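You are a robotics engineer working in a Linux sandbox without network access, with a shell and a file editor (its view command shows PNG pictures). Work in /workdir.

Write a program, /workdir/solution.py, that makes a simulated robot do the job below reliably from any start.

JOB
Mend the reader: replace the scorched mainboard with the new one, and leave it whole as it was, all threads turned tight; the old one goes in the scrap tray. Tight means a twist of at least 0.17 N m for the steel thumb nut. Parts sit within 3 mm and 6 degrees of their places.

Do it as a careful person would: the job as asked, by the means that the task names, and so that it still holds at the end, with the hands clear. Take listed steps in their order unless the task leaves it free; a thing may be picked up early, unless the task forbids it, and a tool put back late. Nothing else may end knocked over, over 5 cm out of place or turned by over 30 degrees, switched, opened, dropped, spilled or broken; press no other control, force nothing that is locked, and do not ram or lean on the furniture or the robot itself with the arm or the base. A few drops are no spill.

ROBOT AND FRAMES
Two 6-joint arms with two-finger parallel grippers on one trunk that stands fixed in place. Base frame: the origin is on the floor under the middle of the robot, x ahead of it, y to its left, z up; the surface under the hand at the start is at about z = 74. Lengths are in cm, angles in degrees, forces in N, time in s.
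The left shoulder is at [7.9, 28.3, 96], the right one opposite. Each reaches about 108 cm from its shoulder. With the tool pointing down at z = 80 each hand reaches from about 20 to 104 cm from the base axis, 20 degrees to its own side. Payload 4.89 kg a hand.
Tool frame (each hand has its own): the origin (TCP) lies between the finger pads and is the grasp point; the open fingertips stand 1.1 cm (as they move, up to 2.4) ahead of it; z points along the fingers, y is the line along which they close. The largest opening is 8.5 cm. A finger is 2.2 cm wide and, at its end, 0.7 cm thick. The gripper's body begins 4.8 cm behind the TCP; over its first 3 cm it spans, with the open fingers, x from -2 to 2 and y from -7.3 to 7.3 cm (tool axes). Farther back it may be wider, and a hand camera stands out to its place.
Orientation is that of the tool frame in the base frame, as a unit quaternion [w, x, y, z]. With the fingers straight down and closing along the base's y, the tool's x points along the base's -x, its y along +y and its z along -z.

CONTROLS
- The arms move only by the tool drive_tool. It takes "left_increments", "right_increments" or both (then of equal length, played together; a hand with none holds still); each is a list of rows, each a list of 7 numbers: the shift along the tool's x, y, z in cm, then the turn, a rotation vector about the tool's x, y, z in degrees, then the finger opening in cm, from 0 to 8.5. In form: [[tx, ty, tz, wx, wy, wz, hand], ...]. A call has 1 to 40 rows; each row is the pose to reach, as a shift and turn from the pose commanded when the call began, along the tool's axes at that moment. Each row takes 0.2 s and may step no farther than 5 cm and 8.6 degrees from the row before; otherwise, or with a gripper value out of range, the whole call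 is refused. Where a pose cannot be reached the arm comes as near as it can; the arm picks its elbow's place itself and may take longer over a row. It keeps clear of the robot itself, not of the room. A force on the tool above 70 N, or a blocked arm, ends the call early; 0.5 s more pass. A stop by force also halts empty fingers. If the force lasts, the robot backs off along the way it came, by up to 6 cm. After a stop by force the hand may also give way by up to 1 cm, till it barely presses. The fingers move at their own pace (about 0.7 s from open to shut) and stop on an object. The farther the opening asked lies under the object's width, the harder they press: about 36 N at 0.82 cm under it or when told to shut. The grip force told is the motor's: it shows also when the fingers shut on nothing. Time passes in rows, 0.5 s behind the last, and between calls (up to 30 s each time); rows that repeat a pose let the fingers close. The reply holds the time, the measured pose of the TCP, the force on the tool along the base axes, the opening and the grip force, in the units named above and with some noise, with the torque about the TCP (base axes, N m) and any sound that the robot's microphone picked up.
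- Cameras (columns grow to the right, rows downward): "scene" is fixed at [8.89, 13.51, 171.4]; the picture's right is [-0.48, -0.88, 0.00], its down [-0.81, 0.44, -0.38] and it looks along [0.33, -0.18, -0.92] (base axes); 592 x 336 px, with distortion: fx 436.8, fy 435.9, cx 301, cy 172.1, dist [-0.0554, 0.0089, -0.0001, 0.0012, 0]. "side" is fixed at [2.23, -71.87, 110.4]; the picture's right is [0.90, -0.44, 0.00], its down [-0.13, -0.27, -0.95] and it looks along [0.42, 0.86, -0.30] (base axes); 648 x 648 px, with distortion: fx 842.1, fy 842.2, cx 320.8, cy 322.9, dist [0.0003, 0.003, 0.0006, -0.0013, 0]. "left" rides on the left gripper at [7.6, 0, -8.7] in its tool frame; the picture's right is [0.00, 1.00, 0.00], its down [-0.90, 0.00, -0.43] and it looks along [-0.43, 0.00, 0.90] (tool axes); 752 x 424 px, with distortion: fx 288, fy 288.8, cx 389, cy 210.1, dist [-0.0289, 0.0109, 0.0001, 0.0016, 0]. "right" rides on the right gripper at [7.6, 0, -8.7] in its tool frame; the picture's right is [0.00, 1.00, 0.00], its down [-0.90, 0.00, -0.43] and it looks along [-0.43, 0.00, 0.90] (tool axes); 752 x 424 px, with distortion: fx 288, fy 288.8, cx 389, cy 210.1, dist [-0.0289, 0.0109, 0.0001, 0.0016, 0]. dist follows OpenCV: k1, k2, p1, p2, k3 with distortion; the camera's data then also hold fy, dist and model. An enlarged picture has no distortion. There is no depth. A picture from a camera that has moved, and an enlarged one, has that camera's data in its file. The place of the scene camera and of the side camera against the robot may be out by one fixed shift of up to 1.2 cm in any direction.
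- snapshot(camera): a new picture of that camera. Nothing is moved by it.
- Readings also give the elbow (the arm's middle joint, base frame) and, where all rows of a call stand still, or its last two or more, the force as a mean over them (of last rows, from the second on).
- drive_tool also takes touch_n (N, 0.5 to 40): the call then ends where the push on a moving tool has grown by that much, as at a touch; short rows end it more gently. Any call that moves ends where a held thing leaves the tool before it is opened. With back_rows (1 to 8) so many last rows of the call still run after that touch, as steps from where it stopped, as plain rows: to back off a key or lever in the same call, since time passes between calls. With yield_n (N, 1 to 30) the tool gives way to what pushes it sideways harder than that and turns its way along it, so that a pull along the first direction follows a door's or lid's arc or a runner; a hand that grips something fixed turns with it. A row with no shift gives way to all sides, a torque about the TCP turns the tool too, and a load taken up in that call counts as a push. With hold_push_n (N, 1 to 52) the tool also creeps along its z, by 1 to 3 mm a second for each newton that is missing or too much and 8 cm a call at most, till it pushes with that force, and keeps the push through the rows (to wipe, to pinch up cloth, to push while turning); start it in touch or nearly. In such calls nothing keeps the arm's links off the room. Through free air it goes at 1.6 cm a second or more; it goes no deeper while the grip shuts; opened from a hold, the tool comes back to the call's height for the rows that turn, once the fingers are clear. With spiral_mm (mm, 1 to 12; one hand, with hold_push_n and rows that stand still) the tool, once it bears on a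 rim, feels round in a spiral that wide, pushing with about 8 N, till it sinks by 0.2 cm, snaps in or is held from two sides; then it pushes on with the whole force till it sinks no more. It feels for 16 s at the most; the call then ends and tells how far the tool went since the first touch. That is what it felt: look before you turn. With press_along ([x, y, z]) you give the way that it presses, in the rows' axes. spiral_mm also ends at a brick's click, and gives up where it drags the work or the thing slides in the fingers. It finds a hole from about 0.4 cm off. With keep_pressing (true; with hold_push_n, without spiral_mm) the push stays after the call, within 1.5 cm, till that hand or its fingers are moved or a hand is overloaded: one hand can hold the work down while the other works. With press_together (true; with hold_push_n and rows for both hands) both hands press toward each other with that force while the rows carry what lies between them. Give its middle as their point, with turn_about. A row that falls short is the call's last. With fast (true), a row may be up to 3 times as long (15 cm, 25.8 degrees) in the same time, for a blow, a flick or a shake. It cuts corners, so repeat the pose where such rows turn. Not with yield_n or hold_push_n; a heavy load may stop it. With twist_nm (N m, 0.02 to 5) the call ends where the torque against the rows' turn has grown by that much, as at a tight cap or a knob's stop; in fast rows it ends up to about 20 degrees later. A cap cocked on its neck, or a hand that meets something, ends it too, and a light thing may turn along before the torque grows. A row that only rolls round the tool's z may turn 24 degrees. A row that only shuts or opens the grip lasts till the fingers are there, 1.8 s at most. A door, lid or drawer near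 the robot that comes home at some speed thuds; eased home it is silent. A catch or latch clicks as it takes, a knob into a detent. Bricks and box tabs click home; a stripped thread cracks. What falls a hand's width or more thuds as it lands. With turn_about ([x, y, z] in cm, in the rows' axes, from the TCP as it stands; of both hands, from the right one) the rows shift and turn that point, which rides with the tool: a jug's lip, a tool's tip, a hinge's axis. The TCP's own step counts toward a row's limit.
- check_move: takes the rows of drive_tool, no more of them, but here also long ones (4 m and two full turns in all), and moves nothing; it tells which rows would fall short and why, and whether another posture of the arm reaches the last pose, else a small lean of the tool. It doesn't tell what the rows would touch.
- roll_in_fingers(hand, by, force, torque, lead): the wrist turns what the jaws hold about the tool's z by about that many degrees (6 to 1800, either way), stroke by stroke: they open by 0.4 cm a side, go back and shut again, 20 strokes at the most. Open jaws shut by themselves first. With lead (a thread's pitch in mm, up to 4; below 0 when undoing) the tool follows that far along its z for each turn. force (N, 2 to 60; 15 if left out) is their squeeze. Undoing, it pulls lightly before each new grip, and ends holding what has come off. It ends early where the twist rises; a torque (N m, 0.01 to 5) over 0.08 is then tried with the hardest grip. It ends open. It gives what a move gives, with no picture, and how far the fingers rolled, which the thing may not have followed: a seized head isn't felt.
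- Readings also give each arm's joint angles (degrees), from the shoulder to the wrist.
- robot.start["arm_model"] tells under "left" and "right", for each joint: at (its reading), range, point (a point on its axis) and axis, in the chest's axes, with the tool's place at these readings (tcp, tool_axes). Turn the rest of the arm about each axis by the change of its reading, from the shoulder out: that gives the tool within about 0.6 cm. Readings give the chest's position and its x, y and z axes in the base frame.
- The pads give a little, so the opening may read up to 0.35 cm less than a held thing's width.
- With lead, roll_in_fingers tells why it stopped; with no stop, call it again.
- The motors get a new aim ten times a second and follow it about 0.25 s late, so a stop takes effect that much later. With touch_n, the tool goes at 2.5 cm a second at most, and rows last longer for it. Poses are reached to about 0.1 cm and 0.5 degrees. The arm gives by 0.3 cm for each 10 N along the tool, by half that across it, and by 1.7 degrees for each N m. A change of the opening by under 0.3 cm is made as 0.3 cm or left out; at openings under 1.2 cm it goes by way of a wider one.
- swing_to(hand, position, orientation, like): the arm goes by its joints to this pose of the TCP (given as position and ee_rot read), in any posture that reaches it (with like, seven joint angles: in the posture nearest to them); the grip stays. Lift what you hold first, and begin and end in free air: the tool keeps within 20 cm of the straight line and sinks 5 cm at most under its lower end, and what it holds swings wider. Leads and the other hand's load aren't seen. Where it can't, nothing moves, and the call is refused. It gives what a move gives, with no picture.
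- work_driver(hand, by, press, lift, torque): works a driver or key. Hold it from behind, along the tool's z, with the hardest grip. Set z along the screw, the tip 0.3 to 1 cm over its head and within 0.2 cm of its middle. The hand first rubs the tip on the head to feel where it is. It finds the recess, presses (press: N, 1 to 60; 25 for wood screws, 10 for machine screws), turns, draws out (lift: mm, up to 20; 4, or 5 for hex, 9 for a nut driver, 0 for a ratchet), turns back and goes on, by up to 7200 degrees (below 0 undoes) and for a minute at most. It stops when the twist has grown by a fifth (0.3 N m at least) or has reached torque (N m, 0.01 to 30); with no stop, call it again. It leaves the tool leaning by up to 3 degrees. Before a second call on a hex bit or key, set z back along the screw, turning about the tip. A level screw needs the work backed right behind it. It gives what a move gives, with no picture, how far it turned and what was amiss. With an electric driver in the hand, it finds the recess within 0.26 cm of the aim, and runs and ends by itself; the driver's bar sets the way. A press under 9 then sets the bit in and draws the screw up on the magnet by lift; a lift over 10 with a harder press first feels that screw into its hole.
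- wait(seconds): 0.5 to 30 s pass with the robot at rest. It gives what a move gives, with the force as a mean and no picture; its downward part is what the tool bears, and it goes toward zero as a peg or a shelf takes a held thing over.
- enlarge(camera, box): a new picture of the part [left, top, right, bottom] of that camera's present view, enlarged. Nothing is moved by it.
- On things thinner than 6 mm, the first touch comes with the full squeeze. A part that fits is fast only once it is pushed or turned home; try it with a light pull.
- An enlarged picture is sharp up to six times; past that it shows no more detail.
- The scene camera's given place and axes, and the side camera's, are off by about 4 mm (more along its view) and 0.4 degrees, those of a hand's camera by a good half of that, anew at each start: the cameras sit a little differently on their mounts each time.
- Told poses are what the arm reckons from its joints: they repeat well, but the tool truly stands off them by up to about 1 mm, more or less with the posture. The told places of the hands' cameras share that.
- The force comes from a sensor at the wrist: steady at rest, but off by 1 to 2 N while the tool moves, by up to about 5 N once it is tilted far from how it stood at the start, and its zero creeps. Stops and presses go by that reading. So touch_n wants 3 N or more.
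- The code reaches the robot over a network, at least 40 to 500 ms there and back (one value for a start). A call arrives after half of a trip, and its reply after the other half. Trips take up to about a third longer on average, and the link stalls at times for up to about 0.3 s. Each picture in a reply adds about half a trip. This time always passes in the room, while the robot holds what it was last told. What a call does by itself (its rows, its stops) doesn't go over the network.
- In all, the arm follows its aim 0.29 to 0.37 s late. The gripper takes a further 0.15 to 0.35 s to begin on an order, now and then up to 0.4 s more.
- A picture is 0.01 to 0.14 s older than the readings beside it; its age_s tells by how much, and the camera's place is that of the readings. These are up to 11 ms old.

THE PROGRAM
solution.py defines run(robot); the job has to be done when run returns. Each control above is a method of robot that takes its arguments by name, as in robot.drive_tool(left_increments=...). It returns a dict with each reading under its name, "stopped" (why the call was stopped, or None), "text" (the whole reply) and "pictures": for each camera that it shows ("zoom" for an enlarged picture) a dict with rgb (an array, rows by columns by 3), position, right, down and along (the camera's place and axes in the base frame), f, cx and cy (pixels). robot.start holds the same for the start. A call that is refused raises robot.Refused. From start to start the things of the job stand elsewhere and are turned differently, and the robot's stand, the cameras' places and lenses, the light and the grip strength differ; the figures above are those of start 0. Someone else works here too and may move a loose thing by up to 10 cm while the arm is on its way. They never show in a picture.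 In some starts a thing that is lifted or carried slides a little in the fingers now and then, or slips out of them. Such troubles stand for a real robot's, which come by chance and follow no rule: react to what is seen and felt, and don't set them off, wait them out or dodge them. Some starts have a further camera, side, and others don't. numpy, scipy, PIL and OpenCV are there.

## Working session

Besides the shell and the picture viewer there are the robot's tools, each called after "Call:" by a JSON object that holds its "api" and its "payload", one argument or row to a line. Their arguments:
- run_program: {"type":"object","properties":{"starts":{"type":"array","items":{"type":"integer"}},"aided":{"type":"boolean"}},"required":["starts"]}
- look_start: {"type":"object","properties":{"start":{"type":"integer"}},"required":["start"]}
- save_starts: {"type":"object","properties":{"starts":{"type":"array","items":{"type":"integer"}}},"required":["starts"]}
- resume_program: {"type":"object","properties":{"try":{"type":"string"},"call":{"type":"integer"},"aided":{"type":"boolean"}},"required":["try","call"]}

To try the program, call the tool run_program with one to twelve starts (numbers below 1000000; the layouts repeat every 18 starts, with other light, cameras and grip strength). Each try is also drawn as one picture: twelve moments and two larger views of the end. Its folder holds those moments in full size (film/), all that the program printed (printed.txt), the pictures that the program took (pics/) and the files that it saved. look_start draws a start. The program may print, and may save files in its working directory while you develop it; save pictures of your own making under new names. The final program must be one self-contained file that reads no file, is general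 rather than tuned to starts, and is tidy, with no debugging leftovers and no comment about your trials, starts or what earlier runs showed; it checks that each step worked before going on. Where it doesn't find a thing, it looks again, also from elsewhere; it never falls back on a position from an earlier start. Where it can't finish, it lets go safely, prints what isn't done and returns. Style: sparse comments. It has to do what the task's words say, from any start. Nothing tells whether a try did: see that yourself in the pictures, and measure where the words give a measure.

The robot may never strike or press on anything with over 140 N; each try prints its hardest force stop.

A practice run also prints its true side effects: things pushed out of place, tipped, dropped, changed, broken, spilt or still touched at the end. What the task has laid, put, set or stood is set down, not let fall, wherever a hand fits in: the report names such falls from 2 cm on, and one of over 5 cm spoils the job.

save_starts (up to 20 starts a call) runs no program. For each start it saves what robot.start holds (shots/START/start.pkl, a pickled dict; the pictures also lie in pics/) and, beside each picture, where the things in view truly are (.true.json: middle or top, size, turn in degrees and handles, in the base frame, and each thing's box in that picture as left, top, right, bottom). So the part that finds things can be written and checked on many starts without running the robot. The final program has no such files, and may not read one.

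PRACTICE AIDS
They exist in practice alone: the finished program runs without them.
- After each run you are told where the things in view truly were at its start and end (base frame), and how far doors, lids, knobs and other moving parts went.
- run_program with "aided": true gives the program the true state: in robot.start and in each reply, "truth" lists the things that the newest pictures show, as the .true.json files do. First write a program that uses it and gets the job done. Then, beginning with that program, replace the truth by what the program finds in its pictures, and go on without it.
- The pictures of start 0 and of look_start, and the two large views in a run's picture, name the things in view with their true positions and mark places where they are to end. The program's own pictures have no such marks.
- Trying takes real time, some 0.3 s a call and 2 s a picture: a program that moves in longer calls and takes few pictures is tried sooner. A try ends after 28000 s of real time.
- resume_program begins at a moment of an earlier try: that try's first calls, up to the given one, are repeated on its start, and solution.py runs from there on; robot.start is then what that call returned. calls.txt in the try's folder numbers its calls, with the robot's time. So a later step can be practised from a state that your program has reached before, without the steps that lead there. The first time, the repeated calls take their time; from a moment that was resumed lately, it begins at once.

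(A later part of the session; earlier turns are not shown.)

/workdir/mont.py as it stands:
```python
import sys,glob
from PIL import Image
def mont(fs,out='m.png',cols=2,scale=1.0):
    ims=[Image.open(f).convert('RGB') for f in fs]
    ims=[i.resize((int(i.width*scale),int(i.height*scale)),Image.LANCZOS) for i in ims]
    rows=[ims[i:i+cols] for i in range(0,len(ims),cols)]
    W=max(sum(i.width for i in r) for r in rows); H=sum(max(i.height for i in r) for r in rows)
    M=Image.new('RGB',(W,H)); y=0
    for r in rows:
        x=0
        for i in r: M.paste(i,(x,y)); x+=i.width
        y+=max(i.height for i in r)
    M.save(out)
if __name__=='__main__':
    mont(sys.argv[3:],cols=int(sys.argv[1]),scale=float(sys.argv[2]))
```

```bash
cd /workdir/runs/016_start1; sed -n '/===== 9/,$p' log.txt | grep -v "choose" | cut -c1-200 | sed 's/stopped in row/STOP/; s/(left hand): the//'
```

```text
[ 143  626.9] ===== 9 screw the first thumb nut tight
[ 143  626.9] fasten first thumb nut
[ 143  626.9] fit first thumb nut
[ 143  626.9]    -> left 6 [47.   12.   76.77] w10 t0 stretch 39.3 room 23.3
[ 143  626.9] find left first thumb nut 
[ 144  629.7]     l 9  [51.24 11.1  83.49] w9 t0.2 gap 3.52 0.2 F [0.0, 0.6, 0.4] T [-0.06, 0.0, 0.02]  
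[ 144  629.7] measure left first thumb nut 
[ 145  629.7]       refine level 0.3 (46.96 12.01 74.00 y78.9 t0.0) 0.77
[ 145  629.7]       refine loose 0.3 (46.94 12.03 74.08 y79.0 t0.7) 0.77
[ 145  629.7]    -> first thumb nut (46.96 12.01 74.00 y78.9 t0.0) from (47.00 12.00 74.00 y78.9 t0.0)
[ 145  629.7] pick left first thumb nut 
[ 145  629.7] reach_round left first thumb nut 
[ 145  629.7]    -> left 6 [46.96 12.01 76.77] w10 t0 stretch 39.3 room 23.3
[ 146  631.9]     l 4  [46.95 12.03 82.77] w10 t0.1 gap 3.52 0.2 F [0.3, 0.9, 0.5] T [-0.1, 0.04, 0.02]  
[ 147  635.1]     l 11 {'touch_n': 5} [46.96 12.01 78.63] w10 t0.2 gap 3.52 0.0 F [-0.2, 0.5, 0.4] T [-0.05, -0.01, 0.03]  
[ 147  635.1] measure left first thumb nut 
[ 148  635.1]       refine level 0.3 (46.94 12.01 74.00 y82.5 t0.0) 0.94
[ 148  635.1]       refine loose 0.3 (47.05 11.97 73.88 y74.7 t1.9) 1.00
[ 148  635.1]    -> first thumb nut (46.94 12.01 74.00 y82.5 t0.0) from (46.96 12.01 74.00 y78.9 t0.0)
[ 149  637.0]     l 2  [46.94 12.01 78.63] w10 t0.3 gap 3.52 0.1 F [0.3, 0.8, 0.6] T [-0.09, 0.06, 0.02]  
[ 150  638.4]     l 2  [46.93 12.03 78.76] w10 t0.3 gap 3.52 0.0 F [0.1, 0.6, 0.2] T [-0.07, 0.02, 0.03]  
[ 151  641.2]     l 9 {'touch_n': 5} [46.94 12.02 76.84] w10 t0.2 gap 3.52 0.0 F [0.0, 0.4, 0.5] T [-0.05, 0.0, 0.03]  
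[ 152  643.4]     l 1  [46.94 12.02 76.83] w10 t0.2 gap 2.4 41.2 F [-0.2, 0.2, 0.8] T [-0.02, -0.05, 0.03]  
[ 153  647.8]     l 17 {'touch_n': 7} [46.95 11.99 83.09] w10 t0.2 gap 2.4 41.3 F [-0.3, 0.2, -0.1] T [-0.03, -0.04, 0.02]  
[ 153  647.8] find left cover 
[ 154  651.1]     l 12  [66.08  8.72 83.13] w4 t0.5 gap 2.4 41.0 F [-0.5, 0.4, 0.2] T [-0.07, -0.07, 0.03]  
[ 154  651.1] measure left cover 
[ 155  651.1]       refine level 0.3 (63.01 9.51 76.00 y71.6 t0.0) 1.00
[ 155  651.1]       refine loose 0.3 (63.01 9.51 75.99 y71.6 t0.1) 1.00
[ 155  651.1]    -> cover (63.01 9.51 76.00 y71.6 t0.0) from (62.99 9.53 76.00 y71.6 t0.0)
[ 155  651.1] gauge left
[ 156  651.1]       refine held 0.3 (66.50 8.56 79.92 y-13.8 t4.2) 0.88
[ 156  651.1]    -> hold change [ 0.45  0.04 -0.39] [ 0.  -4.3  0. ]
[ 156  651.1] insert left 
[ 156  651.1]    -> tool [61.04  3.52 81.85]
[ 157  654.5]     l 7  [61.05  3.52 83.53] w6 t4.3 gap 2.4 41.0 F [-0.1, 0.8, -0.2] T [-0.09, -0.01, 0.05]  
[ 158  657.8]     l 15 {'touch_n': 5} [61.07  3.51 82.26] w6 t4.3 gap 2.4 41.6 F [0.4, 0.7, 1.5] T [-0.06, 0.07, 0.05] STOP 13  force on the tool changed by as much as was as
[ 158  657.8] wiggle left 
[ 160  664.7]     l 1  [61.1   3.51 82.26] w5 t3.9 gap 2.4 40.8 F [1.1, -0.8, 3.6] T [-0.1, -0.06, 0.03]  
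[ 160  664.7]     l 24 {'hold_push_n': 8} [61.1   3.51 82.26] w5 t3.9 gap 2.4 40.8 F [1.1, -0.8, 3.6] T [-0.1, -0.06, 0.03]  
[ 160  664.7] wiggle left 
[ 162  671.6]     l 1  [61.05  3.51 82.26] w6 t4.2 gap 2.4 41.6 F [0.1, 0.5, 1.3] T [-0.1, -0.05, 0.04]  
[ 162  671.6]     l 24 {'hold_push_n': 8} [61.05  3.51 82.26] w6 t4.2 gap 2.4 41.6 F [0.1, 0.5, 1.3] T [-0.1, -0.05, 0.04]  
[ 162  671.6] wiggle left 
[ 163  677.4]     l 24 {'hold_push_n': 8} [61.06  3.59 81.73] w6 t3.8 gap 2.4 41.0 F [2.0, 2.4, -0.8] T [-0.02, -0.04, 0.03]  
[ 164  679.1]     l 1  [61.02  3.53 81.8 ] w5 t4.1 gap 3.48 0.2 F [0.2, 0.5, 1.0] T [-0.05, 0.02, 0.02]  
[ 165  680.7]     l 3  [61.05  3.54 82.82] w5 t4.1 gap 3.48 0.1 F [0.0, 0.9, 0.4] T [-0.09, 0.0, 0.01]  
[ 165  680.7]    -> left 6 [61.08  3.72 81.37] w5 t0 stretch 56.5 room 17.9
[ 165  680.7] find left cover 
[ 166  682.8]     l 6  [66.96  8.16 86.09] w-0 t0.4 gap 3.48 0.1 F [-0.3, -0.1, 0.5] T [0.0, -0.03, 0.01]  
[ 166  682.8] measure left cover 
[ 167  682.8]       refine level 0.3 (62.81 9.37 76.00 y70.7 t0.0) 0.97
[ 167  682.8]       refine loose 0.3 (62.81 9.37 75.99 y70.7 t0.1) 0.97
[ 167  682.8]    -> cover (62.81 9.37 76.00 y70.7 t0.0) from (63.01 9.51 76.00 y71.6 t0.0)
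[ 167  682.8] measure left first thumb nut 
[ 168  682.8]       refine level 0.3 (60.88 3.61 78.60 y72.8 t0.0) 0.96
[ 168  682.8]       refine loose 0.3 (60.90 3.63 78.60 y73.3 t1.3) 0.96
[ 168  682.8]    -> first thumb nut (60.88 3.61 78.60 y72.8 t0.0) from (60.79 3.62 78.60 y70.7 t0.0)
[ 168  682.8]    -> left 6 [60.88  3.61 81.37] w6 t0 stretch 56.4 room 18.2
[ 168  682.8] find left cover 
[ 169  685.5]     l 3  [66.55  8.16 85.97] w1 t0.3 gap 3.48 0.0 F [0.3, 0.3, 0.4] T [-0.02, 0.04, 0.02]  
[ 169  685.5] measure left cover 
[ 170  685.5]       refine level 0.3 (62.81 9.34 76.00 y70.7 t0.0) 0.96
[ 170  685.5]       refine loose 0.3 (62.81 9.34 76.01 y70.7 t0.1) 0.96
[ 170  685.5]    -> cover (62.81 9.34 76.00 y70.7 t0.0) from (62.81 9.37 76.00 y70.7 t0.0)
[ 170  685.5] measure left first thumb nut 
[ 171  685.5]       refine level 0.3 (60.88 3.58 78.60 y73.4 t0.0) 0.94
[ 171  685.5]       refine loose 0.3 (60.90 3.62 78.64 y73.4 t1.7) 0.94
[ 171  685.5]    -> first thumb nut (60.88 3.58 78.60 y73.4 t0.0) from (60.79 3.58 78.60 y70.7 t0.0)
[ 171  685.5] reach_round left first thumb nut 
[ 171  685.5]    -> left 6 [60.88  3.58 81.37] w7 t0 stretch 56.5 room 18.2
[ 172  688.4]     l 5  [60.84  3.6  83.29] w7 t0.5 gap 3.48 0.1 F [0.0, 0.6, 0.4] T [-0.07, 0.0, 0.02]  
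[ 172  688.4] measure left first thumb nut 
[ 173  688.4]       refine level 0.3 (60.90 3.64 78.60 y69.4 t0.0) 0.96
[ 173  688.4]       refine loose 0.3 (60.96 3.57 78.51 y74.0 t2.3) 0.94
[ 173  688.4]    -> first thumb nut (60.90 3.64 78.60 y69.4 t0.0) from (60.88 3.58 78.60 y73.4 t0.0)
[ 174  690.2]     l 2  [60.94  3.6  83.3 ] w7 t0.3 gap 3.48 0.1 F [0.0, 0.3, 0.9] T [-0.04, 0.0, 0.02]  
[ 175  691.6]     l 2  [60.91  3.67 83.32] w7 t0.0 gap 3.48 0.0 F [0.0, 0.1, 0.5] T [0.0, 0.0, 0.02]  
[ 176  694.3]     l 9 {'touch_n': 5} [60.86  3.63 81.4 ] w7 t0.1 gap 3.48 0.1 F [0.3, 0.5, 0.5] T [-0.07, 0.04, 0.05]  
[ 176  694.3] screw_down left first thumb nut
[ 177  698.8]     l 10  [60.92  3.59 81.38] w160 t0.1 gap 2.4 41.3 F [-0.1, 1.2, 3.1] T [-0.07, 0.02, 0.02]  
[ 179  705.0]     l 1  [60.95  3.6  81.3 ] w-160 t0.3 gap 2.4 41.4 F [0.4, 0.3, 1.0] T [-0.04, 0.02, -0.01]  
[ 179  705.0]     l 14 {'twist_nm': 0.1, 'hold_push_n': 4} [60.95  3.6  81.3 ] w-160 t0.3 gap 2.4 41.4 F [0.4, 0.3, 1.0] T [-0.04, 0.02, -0.01]  
[ 180  711.3]     l 17  [60.92  3.6  81.29] w160 t0.1 gap 2.33 41.2 F [-0.1, 0.3, 0.3] T [-0.02, 0.0, 0.01]  
[ 182  718.0]     l 1  [60.92  3.61 81.18] w-160 t0.0 gap 2.33 40.9 F [0.2, 0.2, 1.1] T [-0.02, -0.01, -0.02]  
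[ 182  718.0]     l 14 {'twist_nm': 0.1, 'hold_push_n': 4} [60.92  3.61 81.18] w-160 t0.0 gap 2.33 40.9 F [0.2, 0.2, 1.1] T [-0.02, -0.01, -0.02]  
[ 183  724.4]     l 17  [60.93  3.6  81.2 ] w160 t0.3 gap 2.35 41.7 F [0.0, 0.4, 0.6] T [-0.02, 0.01, 0.04]  
[ 185  729.8]     l 1  [60.92  3.62 81.13] w-160 t0.3 gap 2.35 41.1 F [0.1, 0.2, 0.8] T [-0.04, -0.02, -0.01]  
[ 185  729.8]     l 14 {'twist_nm': 0.1, 'hold_push_n': 4} [60.92  3.62 81.13] w-160 t0.3 gap 2.35 41.1 F [0.1, 0.2, 0.8] T [-0.04, -0.02, -0.01]  
[ 186  736.2]     l 17  [60.9   3.6  81.13] w160 t0.2 gap 2.4 41.3 F [-0.2, 0.4, 0.8] T [-0.05, -0.02, 0.01]  
[ 188  742.5]     l 1  [60.94  3.6  81.03] w-160 t0.2 gap 2.4 40.8 F [0.3, 0.5, 0.9] T [-0.08, 0.01, -0.01]  
[ 188  742.5]     l 14 {'twist_nm': 0.1, 'hold_push_n': 4} [60.94  3.6  81.03] w-160 t0.2 gap 2.4 40.8 F [0.3, 0.5, 0.9] T [-0.08, 0.01, -0.01]  
[ 189  748.7]     l 17  [60.95  3.6  81.04] w160 t0.3 gap 2.33 40.7 F [-0.4, 0.3, 0.2] T [-0.01, -0.04, 0.03]  
[ 191  754.1]     l 1  [60.92  3.62 80.97] w-160 t0.3 gap 2.33 40.9 F [0.4, 0.4, 1.3] T [-0.08, -0.02, 0.01]  
[ 191  754.1]     l 14 {'twist_nm': 0.1, 'hold_push_n': 4} [60.92  3.62 80.97] w-160 t0.3 gap 2.33 40.9 F [0.4, 0.4, 1.3] T [-0.08, -0.02, 0.01]  
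[ 192  760.4]     l 17  [60.91  3.62 80.96] w160 t0.2 gap 2.35 41.2 F [0.2, 0.7, 0.9] T [-0.08, 0.03, 0.0]  
[ 194  769.7]     l 1  [60.92  3.59 80.86] w-160 t0.2 gap 2.35 41.4 F [0.2, 0.1, 1.2] T [-0.02, -0.04, -0.01]  
[ 194  769.7]     l 36 {'twist_nm': 0.1, 'hold_push_n': 4} [60.92  3.59 80.86] w-160 t0.2 gap 2.35 41.4 F [0.2, 0.1, 1.2] T [-0.02, -0.04, -0.01]  
[ 195  775.7]     l 17  [60.9   3.59 80.87] w160 t0.1 gap 2.4 40.8 F [-0.4, 0.1, 0.4] T [0.0, -0.06, 0.01]  
[ 196  783.8]     l 36 {'twist_nm': 0.1, 'hold_push_n': 4} [60.9   3.57 80.79] w-78 t0.1 gap 2.35 40.6 F [1.1, -0.1, 0.8] T [-0.02, 0.18, -0.05] STOP 29  torque grew by the a
[ 196  783.8] turn_tight left first thumb nut 
[ 197  788.6]     l 9  [60.89  3.57 80.79] w61 t0.1 gap 2.33 41.0 F [0.2, 0.9, 1.5] T [-0.04, 0.09, 0.06]  
[ 198  795.3]     l 30 {'twist_nm': 0.25, 'hold_push_n': 12} [60.89  3.58 80.78] w47 t0.2 gap 2.33 41.6 F [-0.1, 0.3, 1.7] T [-0.06, -0.04, -0.1] STOP 16  torque grew by the 
[ 198  795.3] withdraw
[ 199  796.9]     l 1  [60.89  3.58 80.78] w47 t0.3 gap 3.52 0.1 F [-0.2, 0.5, 0.7] T [-0.08, -0.03, 0.0]  
[ 200  798.4]     l 3  [60.91  3.57 82.76] w47 t0.3 gap 3.52 0.0 F [-0.2, 0.2, 0.4] T [-0.04, -0.02, -0.02]  
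[ 201  799.5]     r 1  [ 41.9  -26.99 101.93] w-3 t0.3 gap 6.79 0.1 F [0.0, 0.4, -0.3] T [-0.05, 0.01, 0.01]  
[ 201  799.5]    -> left 7 [60.9   3.64 81.37] w52 t0 stretch 56.4 room 17.9
[ 201  799.5] find left cover 
[ 202  801.5]     l 5  [63.2   9.53 85.95] w46 t0.3 gap 3.52 0.0 F [-0.2, 0.4, 0.6] T [-0.05, -0.03, 0.02]  
[ 202  801.5] measure left cover 
[ 203  801.5]       refine level 0.3 (62.81 9.30 76.00 y70.5 t0.0) 1.00
[ 203  801.5]       refine loose 0.3 (62.80 9.30 76.00 y70.5 t0.2) 1.00
[ 203  801.5]    -> cover (62.81 9.30 76.00 y70.5 t0.0) from (62.81 9.34 76.00 y70.7 t0.0)
[ 203  801.5] measure left first thumb nut 
[ 204  801.5]       refine level 0.3 (60.87 3.59 78.00 y70.6 t0.0) 0.94
[ 204  801.5]       refine loose 0.3 (60.93 3.59 77.94 y69.4 t2.0) 0.92
[ 204  801.5]    -> first thumb nut (60.87 3.59 78.00 y70.6 t0.0) from (60.77 3.55 78.00 y70.5 t0.0)
[ 205  803.7] ===== 10 screw the second thumb nut tight
[ 205  803.7] fasten second thumb nut
[ 205  803.7] fit second thumb nut
[ 205  803.7]    -> left 1 [80.   35.   76.77] w45 t0 stretch 63.3 room 3.5
[ 205  803.7] find left second thumb nut 
[ 206  808.5]     l 19  [82.73 38.29 83.6 ] w43 t0.1 gap 3.52 0.0 F [-0.4, 0.6, 0.8] T [-0.09, -0.06, 0.0]  
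[ 206  808.5] measure left second thumb nut 
[ 207  808.5]       refine level 0.3 (79.95 34.91 74.00 y5.0 t0.0) 0.81
[ 207  808.5]       refine loose 0.3 (79.94 34.85 74.13 y5.1 t1.7) 0.85
[ 207  808.5]    -> second thumb nut (79.95 34.91 74.00 y5.0 t0.0) from (80.00 35.00 74.00 y4.9 t0.0)
[ 207  808.5] pick left second thumb nut 
[ 207  808.5] reach_round left second thumb nut 
[ 207  808.5]    -> left 1 [79.95 34.91 76.77] w45 t0 stretch 63.3 room 3.4
[ 208  811.0]     l 4  [79.97 34.95 82.74] w45 t0.1 gap 3.52 0.0 F [-0.3, 0.5, 0.7] T [-0.06, -0.02, 0.01]  
[ 209  813.9]     l 10 {'touch_n': 5} [79.94 34.91 78.65] w45 t0.1 gap 3.52 0.1 F [-0.3, 0.4, 0.9] T [-0.05, -0.04, 0.03]  
[ 209  813.9] measure left second thumb nut 
[ 210  813.9]       refine level 0.3 (79.94 34.96 74.00 y4.9 t0.0) 0.92
[ 210  813.9]       refine loose 0.3 (80.00 34.97 73.98 y-3.3 t1.9) 0.96
[ 210  813.9]    -> second thumb nut (79.94 34.96 74.00 y4.9 t0.0) from (79.95 34.91 74.00 y5.0 t0.0)
[ 211  815.8]     l 2  [79.94 34.91 78.67] w45 t0.5 gap 3.52 0.0 F [0.0, 0.8, 0.7] T [-0.11, -0.01, 0.02]  
[ 212  817.1]     l 2  [79.93 35.04 78.76] w45 t0.3 gap 3.52 0.1 F [-0.7, 0.5, 0.7] T [-0.07, -0.08, 0.04]  
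[ 213  819.9]     l 9 {'touch_n': 5} [80.02 34.96 76.77] w45 t0.1 gap 3.52 0.1 F [-0.6, 0.7, 1.0] T [-0.07, -0.09, 0.03]  
[ 214  822.5]     l 1  [80.01 34.96 76.77] w45 t0.3 gap 2.4 41.4 F [-0.1, 1.0, 0.7] T [-0.1, -0.02, 0.03]  
[ 215  826.9]     l 17 {'touch_n': 7} [79.98 34.94 83.02] w45 t0.1 gap 2.4 41.1 F [-0.1, 0.4, 0.3] T [-0.06, -0.01, 0.02]  
[ 215  826.9] find left cover 
[ 216  831.6]     l 19  [62.82  9.28 83.01] w51 t0.2 gap 2.4 40.7 F [0.0, 0.4, 0.3] T [-0.05, 0.03, 0.01]  
[ 216  831.6] measure left cover 
[ 217  831.6]       refine level 0.3 (62.79 9.30 76.00 y70.4 t0.0) 1.00
[ 217  831.6]       refine loose 0.3 (62.78 9.30 76.00 y70.5 t0.4) 1.00
[ 217  831.6]    -> cover (62.79 9.30 76.00 y70.4 t0.0) from (62.81 9.30 76.00 y70.5 t0.0)
[ 217  831.6] gauge left
[ 218  831.6]       refine held 0.3 (63.13 9.51 79.81 y32.4 t4.8) 0.90
[ 218  831.6]    -> hold change [ 0.47 -0.04 -0.42] [-0.  -4.6 -0. ]
[ 218  831.6] insert left 
[ 218  831.6]    -> tool [64.79 14.88 81.82]
[ 219  834.9]     l 7  [64.79 14.9  83.49] w51 t4.5 gap 2.4 41.0 F [-0.2, 0.1, 0.3] T [0.0, -0.03, 0.0]  
[ 220  836.3]     l 2  [64.78 14.89 83.47] w51 t4.5 gap 2.4 41.2 F [-0.2, 0.1, 0.5] T [0.0, -0.03, 0.02]  
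[ 221  839.8]     l 15 {'touch_n': 5} [64.77 14.88 82.24] w51 t4.4 gap 2.4 41.1 F [-0.1, 0.3, 1.4] T [-0.02, -0.06, 0.03] STOP 14  force on the tool changed by as much as was
[ 221  839.8] wiggle left 
[ 223  846.7]     l 1  [64.75 14.81 82.24] w51 t4.6 gap 2.4 41.4 F [0.1, 0.8, 1.2] T [-0.05, -0.04, 0.02]  
[ 223  846.7]     l 24 {'hold_push_n': 8} [64.75 14.81 82.24] w51 t4.6 gap 2.4 41.4 F [0.1, 0.8, 1.2] T [-0.05, -0.04, 0.02]  
[ 223  846.7] wiggle left 
[ 225  853.5]     l 1  [64.79 14.84 82.21] w51 t4.6 gap 2.4 41.3 F [-0.3, 0.7, 1.8] T [-0.07, -0.09, 0.04]  
[ 225  853.5]     l 24 {'hold_push_n': 8} [64.79 14.84 82.21] w51 t4.6 gap 2.4 41.3 F [-0.3, 0.7, 1.8] T [-0.07, -0.09, 0.04]  
[ 225  853.5] wiggle left 
[ 227  860.4]     l 1  [64.7  14.87 82.17] w51 t4.7 gap 2.4 41.0 F [-0.6, 0.9, 1.1] T [-0.14, -0.09, 0.0]  
[ 227  860.4]     l 24 {'hold_push_n': 8} [64.7  14.87 82.17] w51 t4.7 gap 2.4 41.0 F [-0.6, 0.9, 1.1] T [-0.14, -0.09, 0.0]  
[ 227  860.4] TROUBLE in insert the second thumb nut did not go down into its place
[ 227  860.4] withdraw
[ 228  862.0]     l 3  [64.71 14.89 83.47] w51 t4.7 gap 2.4 41.2 F [-0.4, 0.5, 0.2] T [-0.05, -0.07, 0.0]  
[ 229  863.2]     r 1  [ 41.9  -26.99 101.93] w-3 t0.3 gap 6.79 0.0 F [-0.3, 0.2, -0.3] T [-0.02, -0.04, 0.0]  
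[ 229  863.2] find left cover 
[ 230  865.4]     l 6  [63.36  9.77 83.58] w56 t4.6 gap 2.4 40.8 F [0.0, 0.9, 0.6] T [-0.1, 0.02, 0.03]  
[ 230  865.4] measure left cover 
[ 231  865.4]       refine level 0.3 (62.80 9.30 76.00 y70.4 t0.0) 0.98
[ 231  865.4]       refine loose 0.3 (62.79 9.30 76.02 y70.5 t0.4) 0.99
[ 231  865.4]    -> cover (62.80 9.30 76.00 y70.4 t0.0) from (62.79 9.30 76.00 y70.4 t0.0)
[ 231  865.4] gauge left
[ 232  865.4]       refine held 0.3 (63.46 9.87 80.42 y40.0 t4.2) 0.90
[ 232  865.4]    -> hold change [ 0.03 -0.01  0.05] [-0.  -4.2 -0. ]
[ 232  865.4] insert left 
[ 232  865.4]    -> tool [64.87 15.09 81.78]
[ 233  868.2]     l 5  [64.91 15.04 83.49] w57 t8.7 gap 2.4 40.7 F [-0.2, 0.3, 0.4] T [-0.03, -0.05, 0.0]  
[ 234  869.6]     l 2  [64.83 15.09 83.49] w57 t8.7 gap 2.4 41.2 F [0.1, 0.4, 0.5] T [-0.04, 0.0, 0.01]  
[ 235  872.9]     l 15 {'touch_n': 5} [64.85 15.1  82.21] w57 t8.6 gap 2.4 40.8 F [0.0, 0.7, 1.2] T [-0.06, -0.05, 0.04] STOP 13  force on the tool changed by as much as was 
[ 235  872.9] wiggle left 
[ 237  879.8]     l 1  [64.91 15.1  82.2 ] w57 t8.9 gap 2.4 41.2 F [0.0, 0.7, 1.4] T [-0.05, -0.08, 0.04]  
[ 237  879.8]     l 24 {'hold_push_n': 8} [64.91 15.1  82.2 ] w57 t8.9 gap 2.4 41.2 F [0.0, 0.7, 1.4] T [-0.05, -0.08, 0.04]  
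[ 237  879.8] wiggle left 
[ 239  886.6]     l 1  [64.88 15.06 82.15] w57 t8.8 gap 2.35 40.5 F [-0.2, 0.6, 1.2] T [-0.07, -0.05, 0.02]  
[ 239  886.6]     l 24 {'hold_push_n': 8} [64.88 15.06 82.15] w57 t8.8 gap 2.35 40.5 F [-0.2, 0.6, 1.2] T [-0.07, -0.05, 0.02]  
[ 239  886.6] wiggle left 
[ 241  893.6]     l 1  [64.89 15.11 81.89] w57 t8.9 gap 2.33 39.9 F [-0.4, 1.0, 0.8] T [-0.08, -0.07, 0.02]  
[ 241  893.6]     l 24 {'hold_push_n': 8} [64.89 15.11 81.89] w57 t8.9 gap 2.33 39.9 F [-0.4, 1.0, 0.8] T [-0.08, -0.07, 0.02]  
[ 242  895.5]     l 1  [64.88 15.11 81.89] w56 t8.9 gap 3.52 0.0 F [-0.4, 0.9, 0.9] T [-0.09, -0.08, 0.04]  
[ 243  897.1]     l 3  [64.89 15.1  82.87] w56 t8.9 gap 3.52 0.1 F [0.0, 0.4, 0.7] T [-0.04, -0.02, 0.02]  
[ 243  897.1] withdraw
[ 244  898.2]     l 1  [64.89 15.1  82.86] w56 t8.9 gap 3.52 0.1 F [-0.1, 0.3, 0.5] T [-0.02, -0.03, 0.02]  
[ 245  899.4]     r 1  [ 41.9  -26.99 101.93] w-3 t0.3 gap 6.79 0.1 F [-0.1, 0.4, 0.0] T [-0.05, -0.02, 0.0]  
[ 245  899.4]    -> left 7 [64.85 15.05 81.37] w38 t0 stretch 54.2 room 14.0
[ 245  899.4] find left cover 
[ 246  902.4]     l 10  [63.25  9.46 86.04] w44 t0.2 gap 3.52 0.0 F [-0.1, 1.2, 0.0] T [-0.15, 0.01, 0.02]  
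[ 246  902.4] measure left cover 
[ 247  902.4]       refine level 0.3 (62.67 9.31 76.00 y71.0 t0.0) 1.00
[ 247  902.4]       refine loose 0.3 (62.66 9.31 76.00 y71.0 t0.2) 1.00
[ 247  902.4]    -> cover (62.67 9.31 76.00 y71.0 t0.0) from (62.80 9.30 76.00 y70.4 t0.0)
[ 247  902.4] measure left second thumb nut 
[ 248  902.4]       refine level 0.3 (64.65 15.07 78.60 y71.0 t0.0) 0.00
[ 248  902.4]       refine loose 0.3 (64.65 15.07 78.60 y71.0 t0.0) 0.00
[ 248  902.4]       refine level 0.9 (64.65 15.07 78.60 y71.0 t0.0) 0.00
[ 248  902.4]       refine loose 0.9 (64.65 15.07 78.60 y71.0 t0.0) 0.00
[ 248  902.4]       refine level 1.5 (64.65 15.07 78.60 y71.0 t0.0) 0.00
[ 248  902.4]       refine loose 1.5 (64.65 15.07 78.60 y71.0 t0.0) 0.00
[ 248  902.4]    -> second thumb nut None from (64.65 15.07 78.60 y71.0 t0.0)
[ 248  902.4] find left second thumb nut 
[ 249  905.4]     l 6  [68.57 16.95 88.08] w36 t0.3 gap 3.52 0.1 F [-0.5, 0.1, 0.4] T [0.0, -0.08, 0.0]  
[ 249  905.4] measure left second thumb nut 
[ 250  905.4]       refine level 0.3 (64.77 15.05 78.60 y70.9 t0.0) 0.94
[ 250  905.4]       refine loose 0.3 (64.75 15.05 78.73 y70.9 t0.5) 0.94
[ 250  905.4]    -> second thumb nut (64.77 15.05 78.60 y70.9 t0.0) from (64.65 15.07 78.60 y71.0 t0.0)
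[ 250  905.4]    -> left 7 [64.77 15.05 81.37] w39 t0 stretch 54.1 room 14.0
[ 250  905.4] find left cover 
[ 251  908.0]     l 6  [63.03  9.52 86.01] w44 t0.2 gap 3.52 0.1 F [-0.1, 1.1, 0.2] T [-0.13, 0.01, 0.03]  
[ 251  908.0] measure left cover 
[ 252  908.0]       refine level 0.3 (62.67 9.30 76.00 y71.0 t0.0) 1.00
[ 252  908.0]       refine loose 0.3 (62.67 9.30 76.01 y71.0 t0.2) 1.00
[ 252  908.0]    -> cover (62.67 9.30 76.00 y71.0 t0.0) from (62.67 9.31 76.00 y71.0 t0.0)
[ 252  908.0] measure left second thumb nut 
[ 253  908.0]       refine level 0.3 (64.66 15.07 78.60 y71.0 t0.0) 0.00
[ 253  908.0]       refine loose 0.3 (64.66 15.07 78.60 y71.0 t0.0) 0.00
[ 253  908.0]       refine level 0.9 (64.66 15.07 78.60 y71.0 t0.0) 0.00
[ 253  908.0]       refine loose 0.9 (64.66 15.07 78.60 y71.0 t0.0) 0.00
[ 253  908.0]       refine level 1.5 (64.66 15.07 78.60 y71.0 t0.0) 0.00
[ 253  908.0]       refine loose 1.5 (64.66 15.07 78.60 y71.0 t0.0) 0.00
[ 253  908.0]    -> second thumb nut None from (64.66 15.07 78.60 y71.0 t0.0)
[ 253  908.0] find left second thumb nut 
[ 254  911.0]     l 6  [68.51 16.94 88.08] w36 t0.3 gap 3.52 0.0 F [-0.5, 0.3, 0.5] T [-0.04, -0.08, 0.01]  
[ 254  911.0] measure left second thumb nut 
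[ 255  911.0]       refine level 0.3 (64.76 15.07 78.60 y71.0 t0.0) 0.92
[ 255  911.0]       refine loose 0.3 (64.75 15.06 78.71 y70.9 t0.8) 0.94
[ 255  911.0]    -> second thumb nut (64.76 15.07 78.60 y71.0 t0.0) from (64.66 15.07 78.60 y71.0 t0.0)
[ 255  911.0] reach_round left second thumb nut 
[ 255  911.0]    -> left 7 [64.76 15.07 81.37] w39 t0 stretch 54.1 room 14.0
[ 256  913.5]     l 5  [64.81 15.06 83.35] w38 t0.2 gap 3.52 0.1 F [0.1, 0.4, 0.5] T [-0.04, 0.01, 0.03]  
[ 256  913.5] measure left second thumb nut 
[ 257  913.5]       refine level 0.3 (64.79 15.08 78.60 y70.9 t0.0) 0.98
[ 257  913.5]       refine loose 0.3 (64.75 15.03 78.67 y70.8 t1.2) 1.00
[ 257  913.5]    -> second thumb nut (64.79 15.08 78.60 y70.9 t0.0) from (64.76 15.07 78.60 y71.0 t0.0)
[ 258  915.3]     l 2  [64.82 15.05 83.23] w38 t0.2 gap 3.52 0.0 F [-0.1, 0.3, 0.4] T [-0.03, 0.0, 0.02]  
[ 259  916.6]     l 2  [64.76 15.11 83.35] w39 t0.2 gap 3.52 0.1 F [-0.2, 0.8, 0.4] T [-0.08, -0.03, 0.03]  
[ 260  919.4]     l 9 {'touch_n': 5} [64.77 15.09 81.34] w39 t0.1 gap 3.52 0.0 F [-0.2, 0.8, 1.3] T [-0.09, -0.03, 0.03]  
[ 260  919.4] screw_down left second thumb nut
[ 261  923.9]     l 9  [64.78 15.11 81.37] w160 t0.1 gap 2.33 41.3 F [1.5, 3.0, 0.6] T [-0.1, -0.09, 0.01]  
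[ 263  930.1]     l 1  [64.8  15.1  81.28] w-161 t0.2 gap 2.33 40.8 F [-0.2, 1.5, 1.1] T [-0.15, -0.07, 0.0]  
[ 263  930.1]     l 14 {'twist_nm': 0.1, 'hold_push_n': 4} [64.8  15.1  81.28] w-161 t0.2 gap 2.33 40.8 F [-0.2, 1.5, 1.1] T [-0.15, -0.07, 0.0]  
[ 264  936.6]     l 17  [64.79 15.09 81.29] w160 t0.1 gap 2.4 41.4 F [-0.1, 0.5, 0.9] T [-0.04, -0.01, 0.03]  
[ 266  942.4]     l 1  [64.81 15.06 81.2 ] w-160 t0.2 gap 2.4 41.1 F [0.4, 0.8, 1.3] T [-0.06, 0.0, 0.0]  
[ 266  942.4]     l 14 {'twist_nm': 0.1, 'hold_push_n': 4} [64.81 15.06 81.2 ] w-160 t0.2 gap 2.4 41.1 F [0.4, 0.8, 1.3] T [-0.06, 0.0, 0.0]  
[ 267  948.8]     l 17  [64.78 15.06 81.27] w160 t0.2 gap 2.4 41.1 F [0.0, 1.0, 0.7] T [-0.11, -0.02, 0.02]  
[ 269  955.1]     l 1  [64.78 15.05 81.17] w-160 t0.3 gap 2.4 41.1 F [0.4, 1.0, 0.8] T [-0.1, 0.01, -0.01]  
[ 269  955.1]     l 14 {'twist_nm': 0.1, 'hold_push_n': 4} [64.78 15.05 81.17] w-160 t0.3 gap 2.4 41.1 F [0.4, 1.0, 0.8] T [-0.1, 0.01, -0.01]  
[ 270  961.7]     l 17  [64.78 15.06 81.06] w160 t0.0 gap 2.33 41.0 F [0.1, 0.7, 0.9] T [-0.07, 0.01, 0.04]  
[ 272  967.0]     l 1  [64.79 15.04 81.  ] w-160 t0.1 gap 2.33 41.3 F [0.6, 1.5, 1.1] T [-0.19, 0.0, 0.01]  
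[ 272  967.0]     l 14 {'twist_nm': 0.1, 'hold_push_n': 4} [64.79 15.04 81.  ] w-160 t0.1 gap 2.33 41.3 F [0.6, 1.5, 1.1] T [-0.19, 0.0, 0.01]  
[ 273  973.3]     l 17  [64.78 15.05 81.  ] w160 t0.2 gap 2.4 41.4 F [0.3, 0.9, 0.7] T [-0.08, 0.01, 0.04]  
[ 275  978.7]     l 1  [64.75 15.04 80.89] w-160 t0.3 gap 2.4 41.1 F [0.4, 1.1, 0.7] T [-0.11, 0.03, 0.01]  
[ 275  978.7]     l 14 {'twist_nm': 0.1, 'hold_push_n': 4} [64.75 15.04 80.89] w-160 t0.3 gap 2.4 41.1 F [0.4, 1.1, 0.7] T [-0.11, 0.03, 0.01]  
[ 276  985.0]     l 17  [64.74 15.05 80.92] w160 t0.2 gap 2.4 41.2 F [0.0, 1.5, 0.5] T [-0.16, -0.01, 0.02]  
[ 278  994.6]     l 1  [64.74 15.02 80.83] w-160 t0.3 gap 2.4 41.0 F [0.1, 1.1, 1.5] T [-0.14, -0.03, 0.0]  
[ 278  994.6]     l 36 {'twist_nm': 0.1, 'hold_push_n': 4} [64.74 15.02 80.83] w-160 t0.3 gap 2.4 41.0 F [0.1, 1.1, 1.5] T [-0.14, -0.03, 0.0]  
[ 279 1001.1]     l 17  [64.73 15.02 80.82] w160 t0.1 gap 2.33 41.3 F [0.1, 1.5, 0.9] T [-0.16, 0.0, 0.02]  
[ 281 1010.6]     l 1  [64.75 14.99 80.78] w-78 t0.2 gap 2.33 41.1 F [-2.2, 1.5, 0.6] T [-0.11, -0.08, -0.05]  
[ 281 1010.6]     l 36 {'twist_nm': 0.1, 'hold_push_n': 4} [64.75 14.99 80.78] w-78 t0.2 gap 2.33 41.1 F [-2.2, 1.5, 0.6] T [-0.11, -0.08, -0.05]  
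[ 281 1010.6] turn_tight left second thumb nut 
[ 282 1015.5]     l 9  [64.72 14.98 80.85] w60 t0.0 gap 2.4 40.7 F [0.4, 1.1, 0.6] T [-0.03, 0.12, 0.04]  
[ 283 1025.4]     l 30 {'twist_nm': 0.25, 'hold_push_n': 12} [64.82 15.02 80.54] w32 t0.3 gap 2.33 38.3 F [-0.5, 1.7, 1.4] T [-0.13, -0.05, -0.05] STOP 30  torque grew by the
[ 283 1025.4] withdraw
[ 284 1026.9]     l 1  [64.82 15.02 80.55] w32 t0.3 gap 3.52 0.1 F [-0.3, 1.3, 0.7] T [-0.16, -0.04, 0.04]  
[ 285 1028.5]     l 3  [64.81 15.02 82.7 ] w32 t0.3 gap 3.52 0.0 F [0.1, 1.5, 0.0] T [-0.2, 0.01, 0.02]  
[ 286 1029.6]     r 1  [ 41.9  -26.99 101.93] w-3 t0.3 gap 6.79 0.1 F [-0.3, 0.4, 0.1] T [-0.04, -0.04, 0.01]  
[ 286 1029.6]    -> left 7 [64.79 15.08 81.37] w39 t0 stretch 54.1 room 14.0
[ 286 1029.6] find left cover 
[ 287 1032.0]     l 7  [63.14  9.49 85.98] w44 t0.2 gap 3.52 0.0 F [0.5, 1.4, 0.1] T [-0.17, 0.09, 0.03]  
[ 287 1032.0] measure left cover 
[ 288 1032.0]       refine level 0.3 (62.63 9.19 76.00 y71.0 t0.0) 1.00
[ 288 1032.0]       refine loose 0.3 (62.62 9.19 76.02 y71.0 t0.2) 1.00
[ 288 1032.0]    -> cover (62.63 9.19 76.00 y71.0 t0.0) from (62.67 9.30 76.00 y71.0 t0.0)
[ 288 1032.0] measure left second thumb nut 
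[ 289 1032.0]       refine level 0.3 (64.62 14.96 78.00 y71.0 t0.0) 0.00
[ 289 1032.0]       refine loose 0.3 (64.62 14.96 78.00 y71.0 t0.0) 0.00
[ 289 1032.0]       refine level 0.9 (64.62 14.96 78.00 y71.0 t0.0) 0.00
[ 289 1032.0]       refine loose 0.9 (64.62 14.96 78.00 y71.0 t0.0) 0.00
[ 289 1032.0]       refine level 1.5 (64.62 14.96 78.00 y71.0 t0.0) 0.00
[ 289 1032.0]       refine loose 1.5 (64.62 14.96 78.00 y71.0 t0.0) 0.00
[ 289 1032.0]    -> second thumb nut None from (64.62 14.96 78.00 y71.0 t0.0)
[ 289 1032.0] find left second thumb nut 
[ 290 1035.0]     l 6  [68.49 16.89 87.54] w37 t0.1 gap 3.52 0.1 F [-0.1, 1.1, 0.7] T [-0.16, -0.03, 0.02]  
[ 290 1035.0] measure left second thumb nut 
[ 291 1035.0]       refine level 0.3 (64.72 14.96 78.00 y70.9 t0.0) 0.92
[ 291 1035.0]       refine loose 0.3 (64.71 14.95 78.09 y70.9 t0.4) 0.92
[ 291 1035.0]    -> second thumb nut (64.72 14.96 78.00 y70.9 t0.0) from (64.62 14.96 78.00 y71.0 t0.0)
[ 291 1035.0] withdraw
[ 292 1036.7]     l 1  [68.48 16.87 87.55] w37 t0.1 gap 3.52 0.1 F [-0.5, 1.2, 0.2] T [-0.18, -0.09, 0.02]  
[ 293 1037.8]     r 1  [ 41.9  -26.98 101.93] w-3 t0.3 gap 6.79 0.1 F [-0.5, 0.5, -0.2] T [-0.04, -0.07, 0.01]  
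[ 294 1042.2]     l 17  [ 40.11  40.06 101.96] w-20 t0.2 gap 3.52 0.0 F [0.1, 0.8, 0.7] T [-0.08, 0.03, 0.01]  
[ 294 1042.2] withdraw
[ 295 1043.3]     l 1  [ 40.12  40.05 101.96] w-20 t0.2 gap 3.52 0.0 F [0.1, 1.0, 0.6] T [-0.11, 0.02, 0.01]  
[ 296 1044.5]     r 1  [ 41.9  -26.99 101.93] w-3 t0.3 gap 6.79 0.1 F [0.0, 0.6, 0.4] T [-0.06, 0.0, 0.01]  
```

```bash
cd /workdir/runs; grep -n "refine" 016_start1/log.txt | awk -F'[][]' '$2+0>=30 && $2+0<=77' | cut -c1-110; for r in 008 009 010 011; do echo == $r; grep -i -n "tight\|twist\|torque" ${r}_start0/printed.txt | cut -c1-200 | tail -22; done
```

```text
58:[  32  371.8]       refine level 0.3 (63.33 9.69 75.60 y-108.8 t0.0) 1.00
59:[  32  371.8]       refine loose 0.3 (63.33 9.71 75.67 y-108.7 t0.5) 1.00
68:[  35  382.3]       refine level 0.3 (63.31 9.76 75.60 y-108.9 t0.0) 0.88
69:[  35  382.3]       refine loose 0.3 (63.32 9.78 75.60 y-108.9 t0.9) 0.88
79:[  42  399.2]       refine level 0.3 (50.90 -18.32 74.00 y89.9 t0.0) 0.39
80:[  42  399.2]       refine loose 0.3 (50.90 -18.32 74.00 y89.9 t0.0) 0.39
81:[  42  399.2]       refine level 0.9 (50.90 -18.32 74.00 y89.9 t0.0) 0.39
82:[  42  399.2]       refine loose 0.9 (50.90 -18.32 74.00 y89.9 t0.0) 0.39
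83:[  42  399.2]       refine level 1.5 (50.90 -20.24 74.00 y89.9 t0.0) 0.68
84:[  42  399.2]       refine loose 0.3 (50.88 -20.31 73.87 y89.9 t0.3) 1.00
87:[  43  399.2]       refine held 0.3 (54.81 -18.59 81.05 y-180.0 t0.4) 1.00
88:[  43  399.2]       refine held 0.3 (54.81 -18.59 81.05 y-180.0 t0.4) 1.00
101:[  50  415.4]       refine level 0.3 (50.97 -20.24 74.40 y179.3 t0.0) 1.00
102:[  50  415.4]       refine loose 0.3 (50.97 -20.24 74.41 y179.3 t0.2) 1.00
111:[  53  421.9]       refine level 0.3 (74.13 -17.52 75.40 y-82.3 t0.0) 0.48
112:[  53  421.9]       refine loose 0.3 (74.11 -17.53 75.45 y-82.1 t6.5) 0.52
113:[  53  421.9]       refine level 0.9 (74.13 -17.52 75.40 y-82.3 t0.0) 0.48
114:[  53  421.9]       refine loose 0.9 (74.11 -17.53 75.44 y-82.1 t6.4) 0.53
115:[  53  421.9]       refine level 1.5 (74.32 -18.94 75.40 y-82.3 t0.0) 1.00
116:[  53  421.9]       refine loose 0.3 (74.32 -18.94 75.42 y-82.3 t0.2) 1.00
125:[  56  426.8]       refine level 0.3 (74.33 -18.95 75.40 y-82.3 t0.0) 1.00
126:[  56  426.8]       refine loose 0.3 (74.33 -18.92 75.43 y-82.4 t0.2) 1.00
136:[  63  443.1]       refine level 0.3 (63.32 9.72 74.00 y71.2 t0.0) 0.92
137:[  63  443.1]       refine loose 0.3 (63.32 9.72 73.99 y71.1 t1.5) 0.91
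140:[  64  443.1]       refine held 0.3 (63.02 8.61 81.27 y-108.6 t0.8) 1.00
141:[  64  443.1]       refine held 0.3 (63.02 8.60 81.28 y-108.6 t0.5) 1.00
163:[  76  480.9]       refine level 0.3 (63.12 9.70 74.00 y71.5 t0.0) 0.92
164:[  76  480.9]       refine loose 0.3 (63.12 9.70 73.99 y71.5 t0.3) 0.91
167:[  77  480.9]       refine level 0.3 (63.17 9.66 75.60 y-109.0 t0.0) 1.00
168:[  77  480.9]       refine loose 0.3 (63.18 9.67 75.66 y-109.1 t0.2) 1.00
== 008
== 009
== 010
== 011
29:roll 320 833.2 [36.9   9.69 80.75] yaw 115.0 gap 2.32 gf 36.1 F [ 1.2 -0.6  0.6] T [ 0.04  0.21 -0.14] stopped in row 3 (left hand): the torque grew by the amount asked; the 
```

```bash
cd /workdir/runs/016_start1; python /workdir/mont.py 2 0.8 v0043_held.jpg v0064_held.jpg v0056_board.jpg v0155_cover.jpg v0076_housing.jpg v0042_tray.jpg && mv m.png /workdir/m.png
```

```text
(no output)
```

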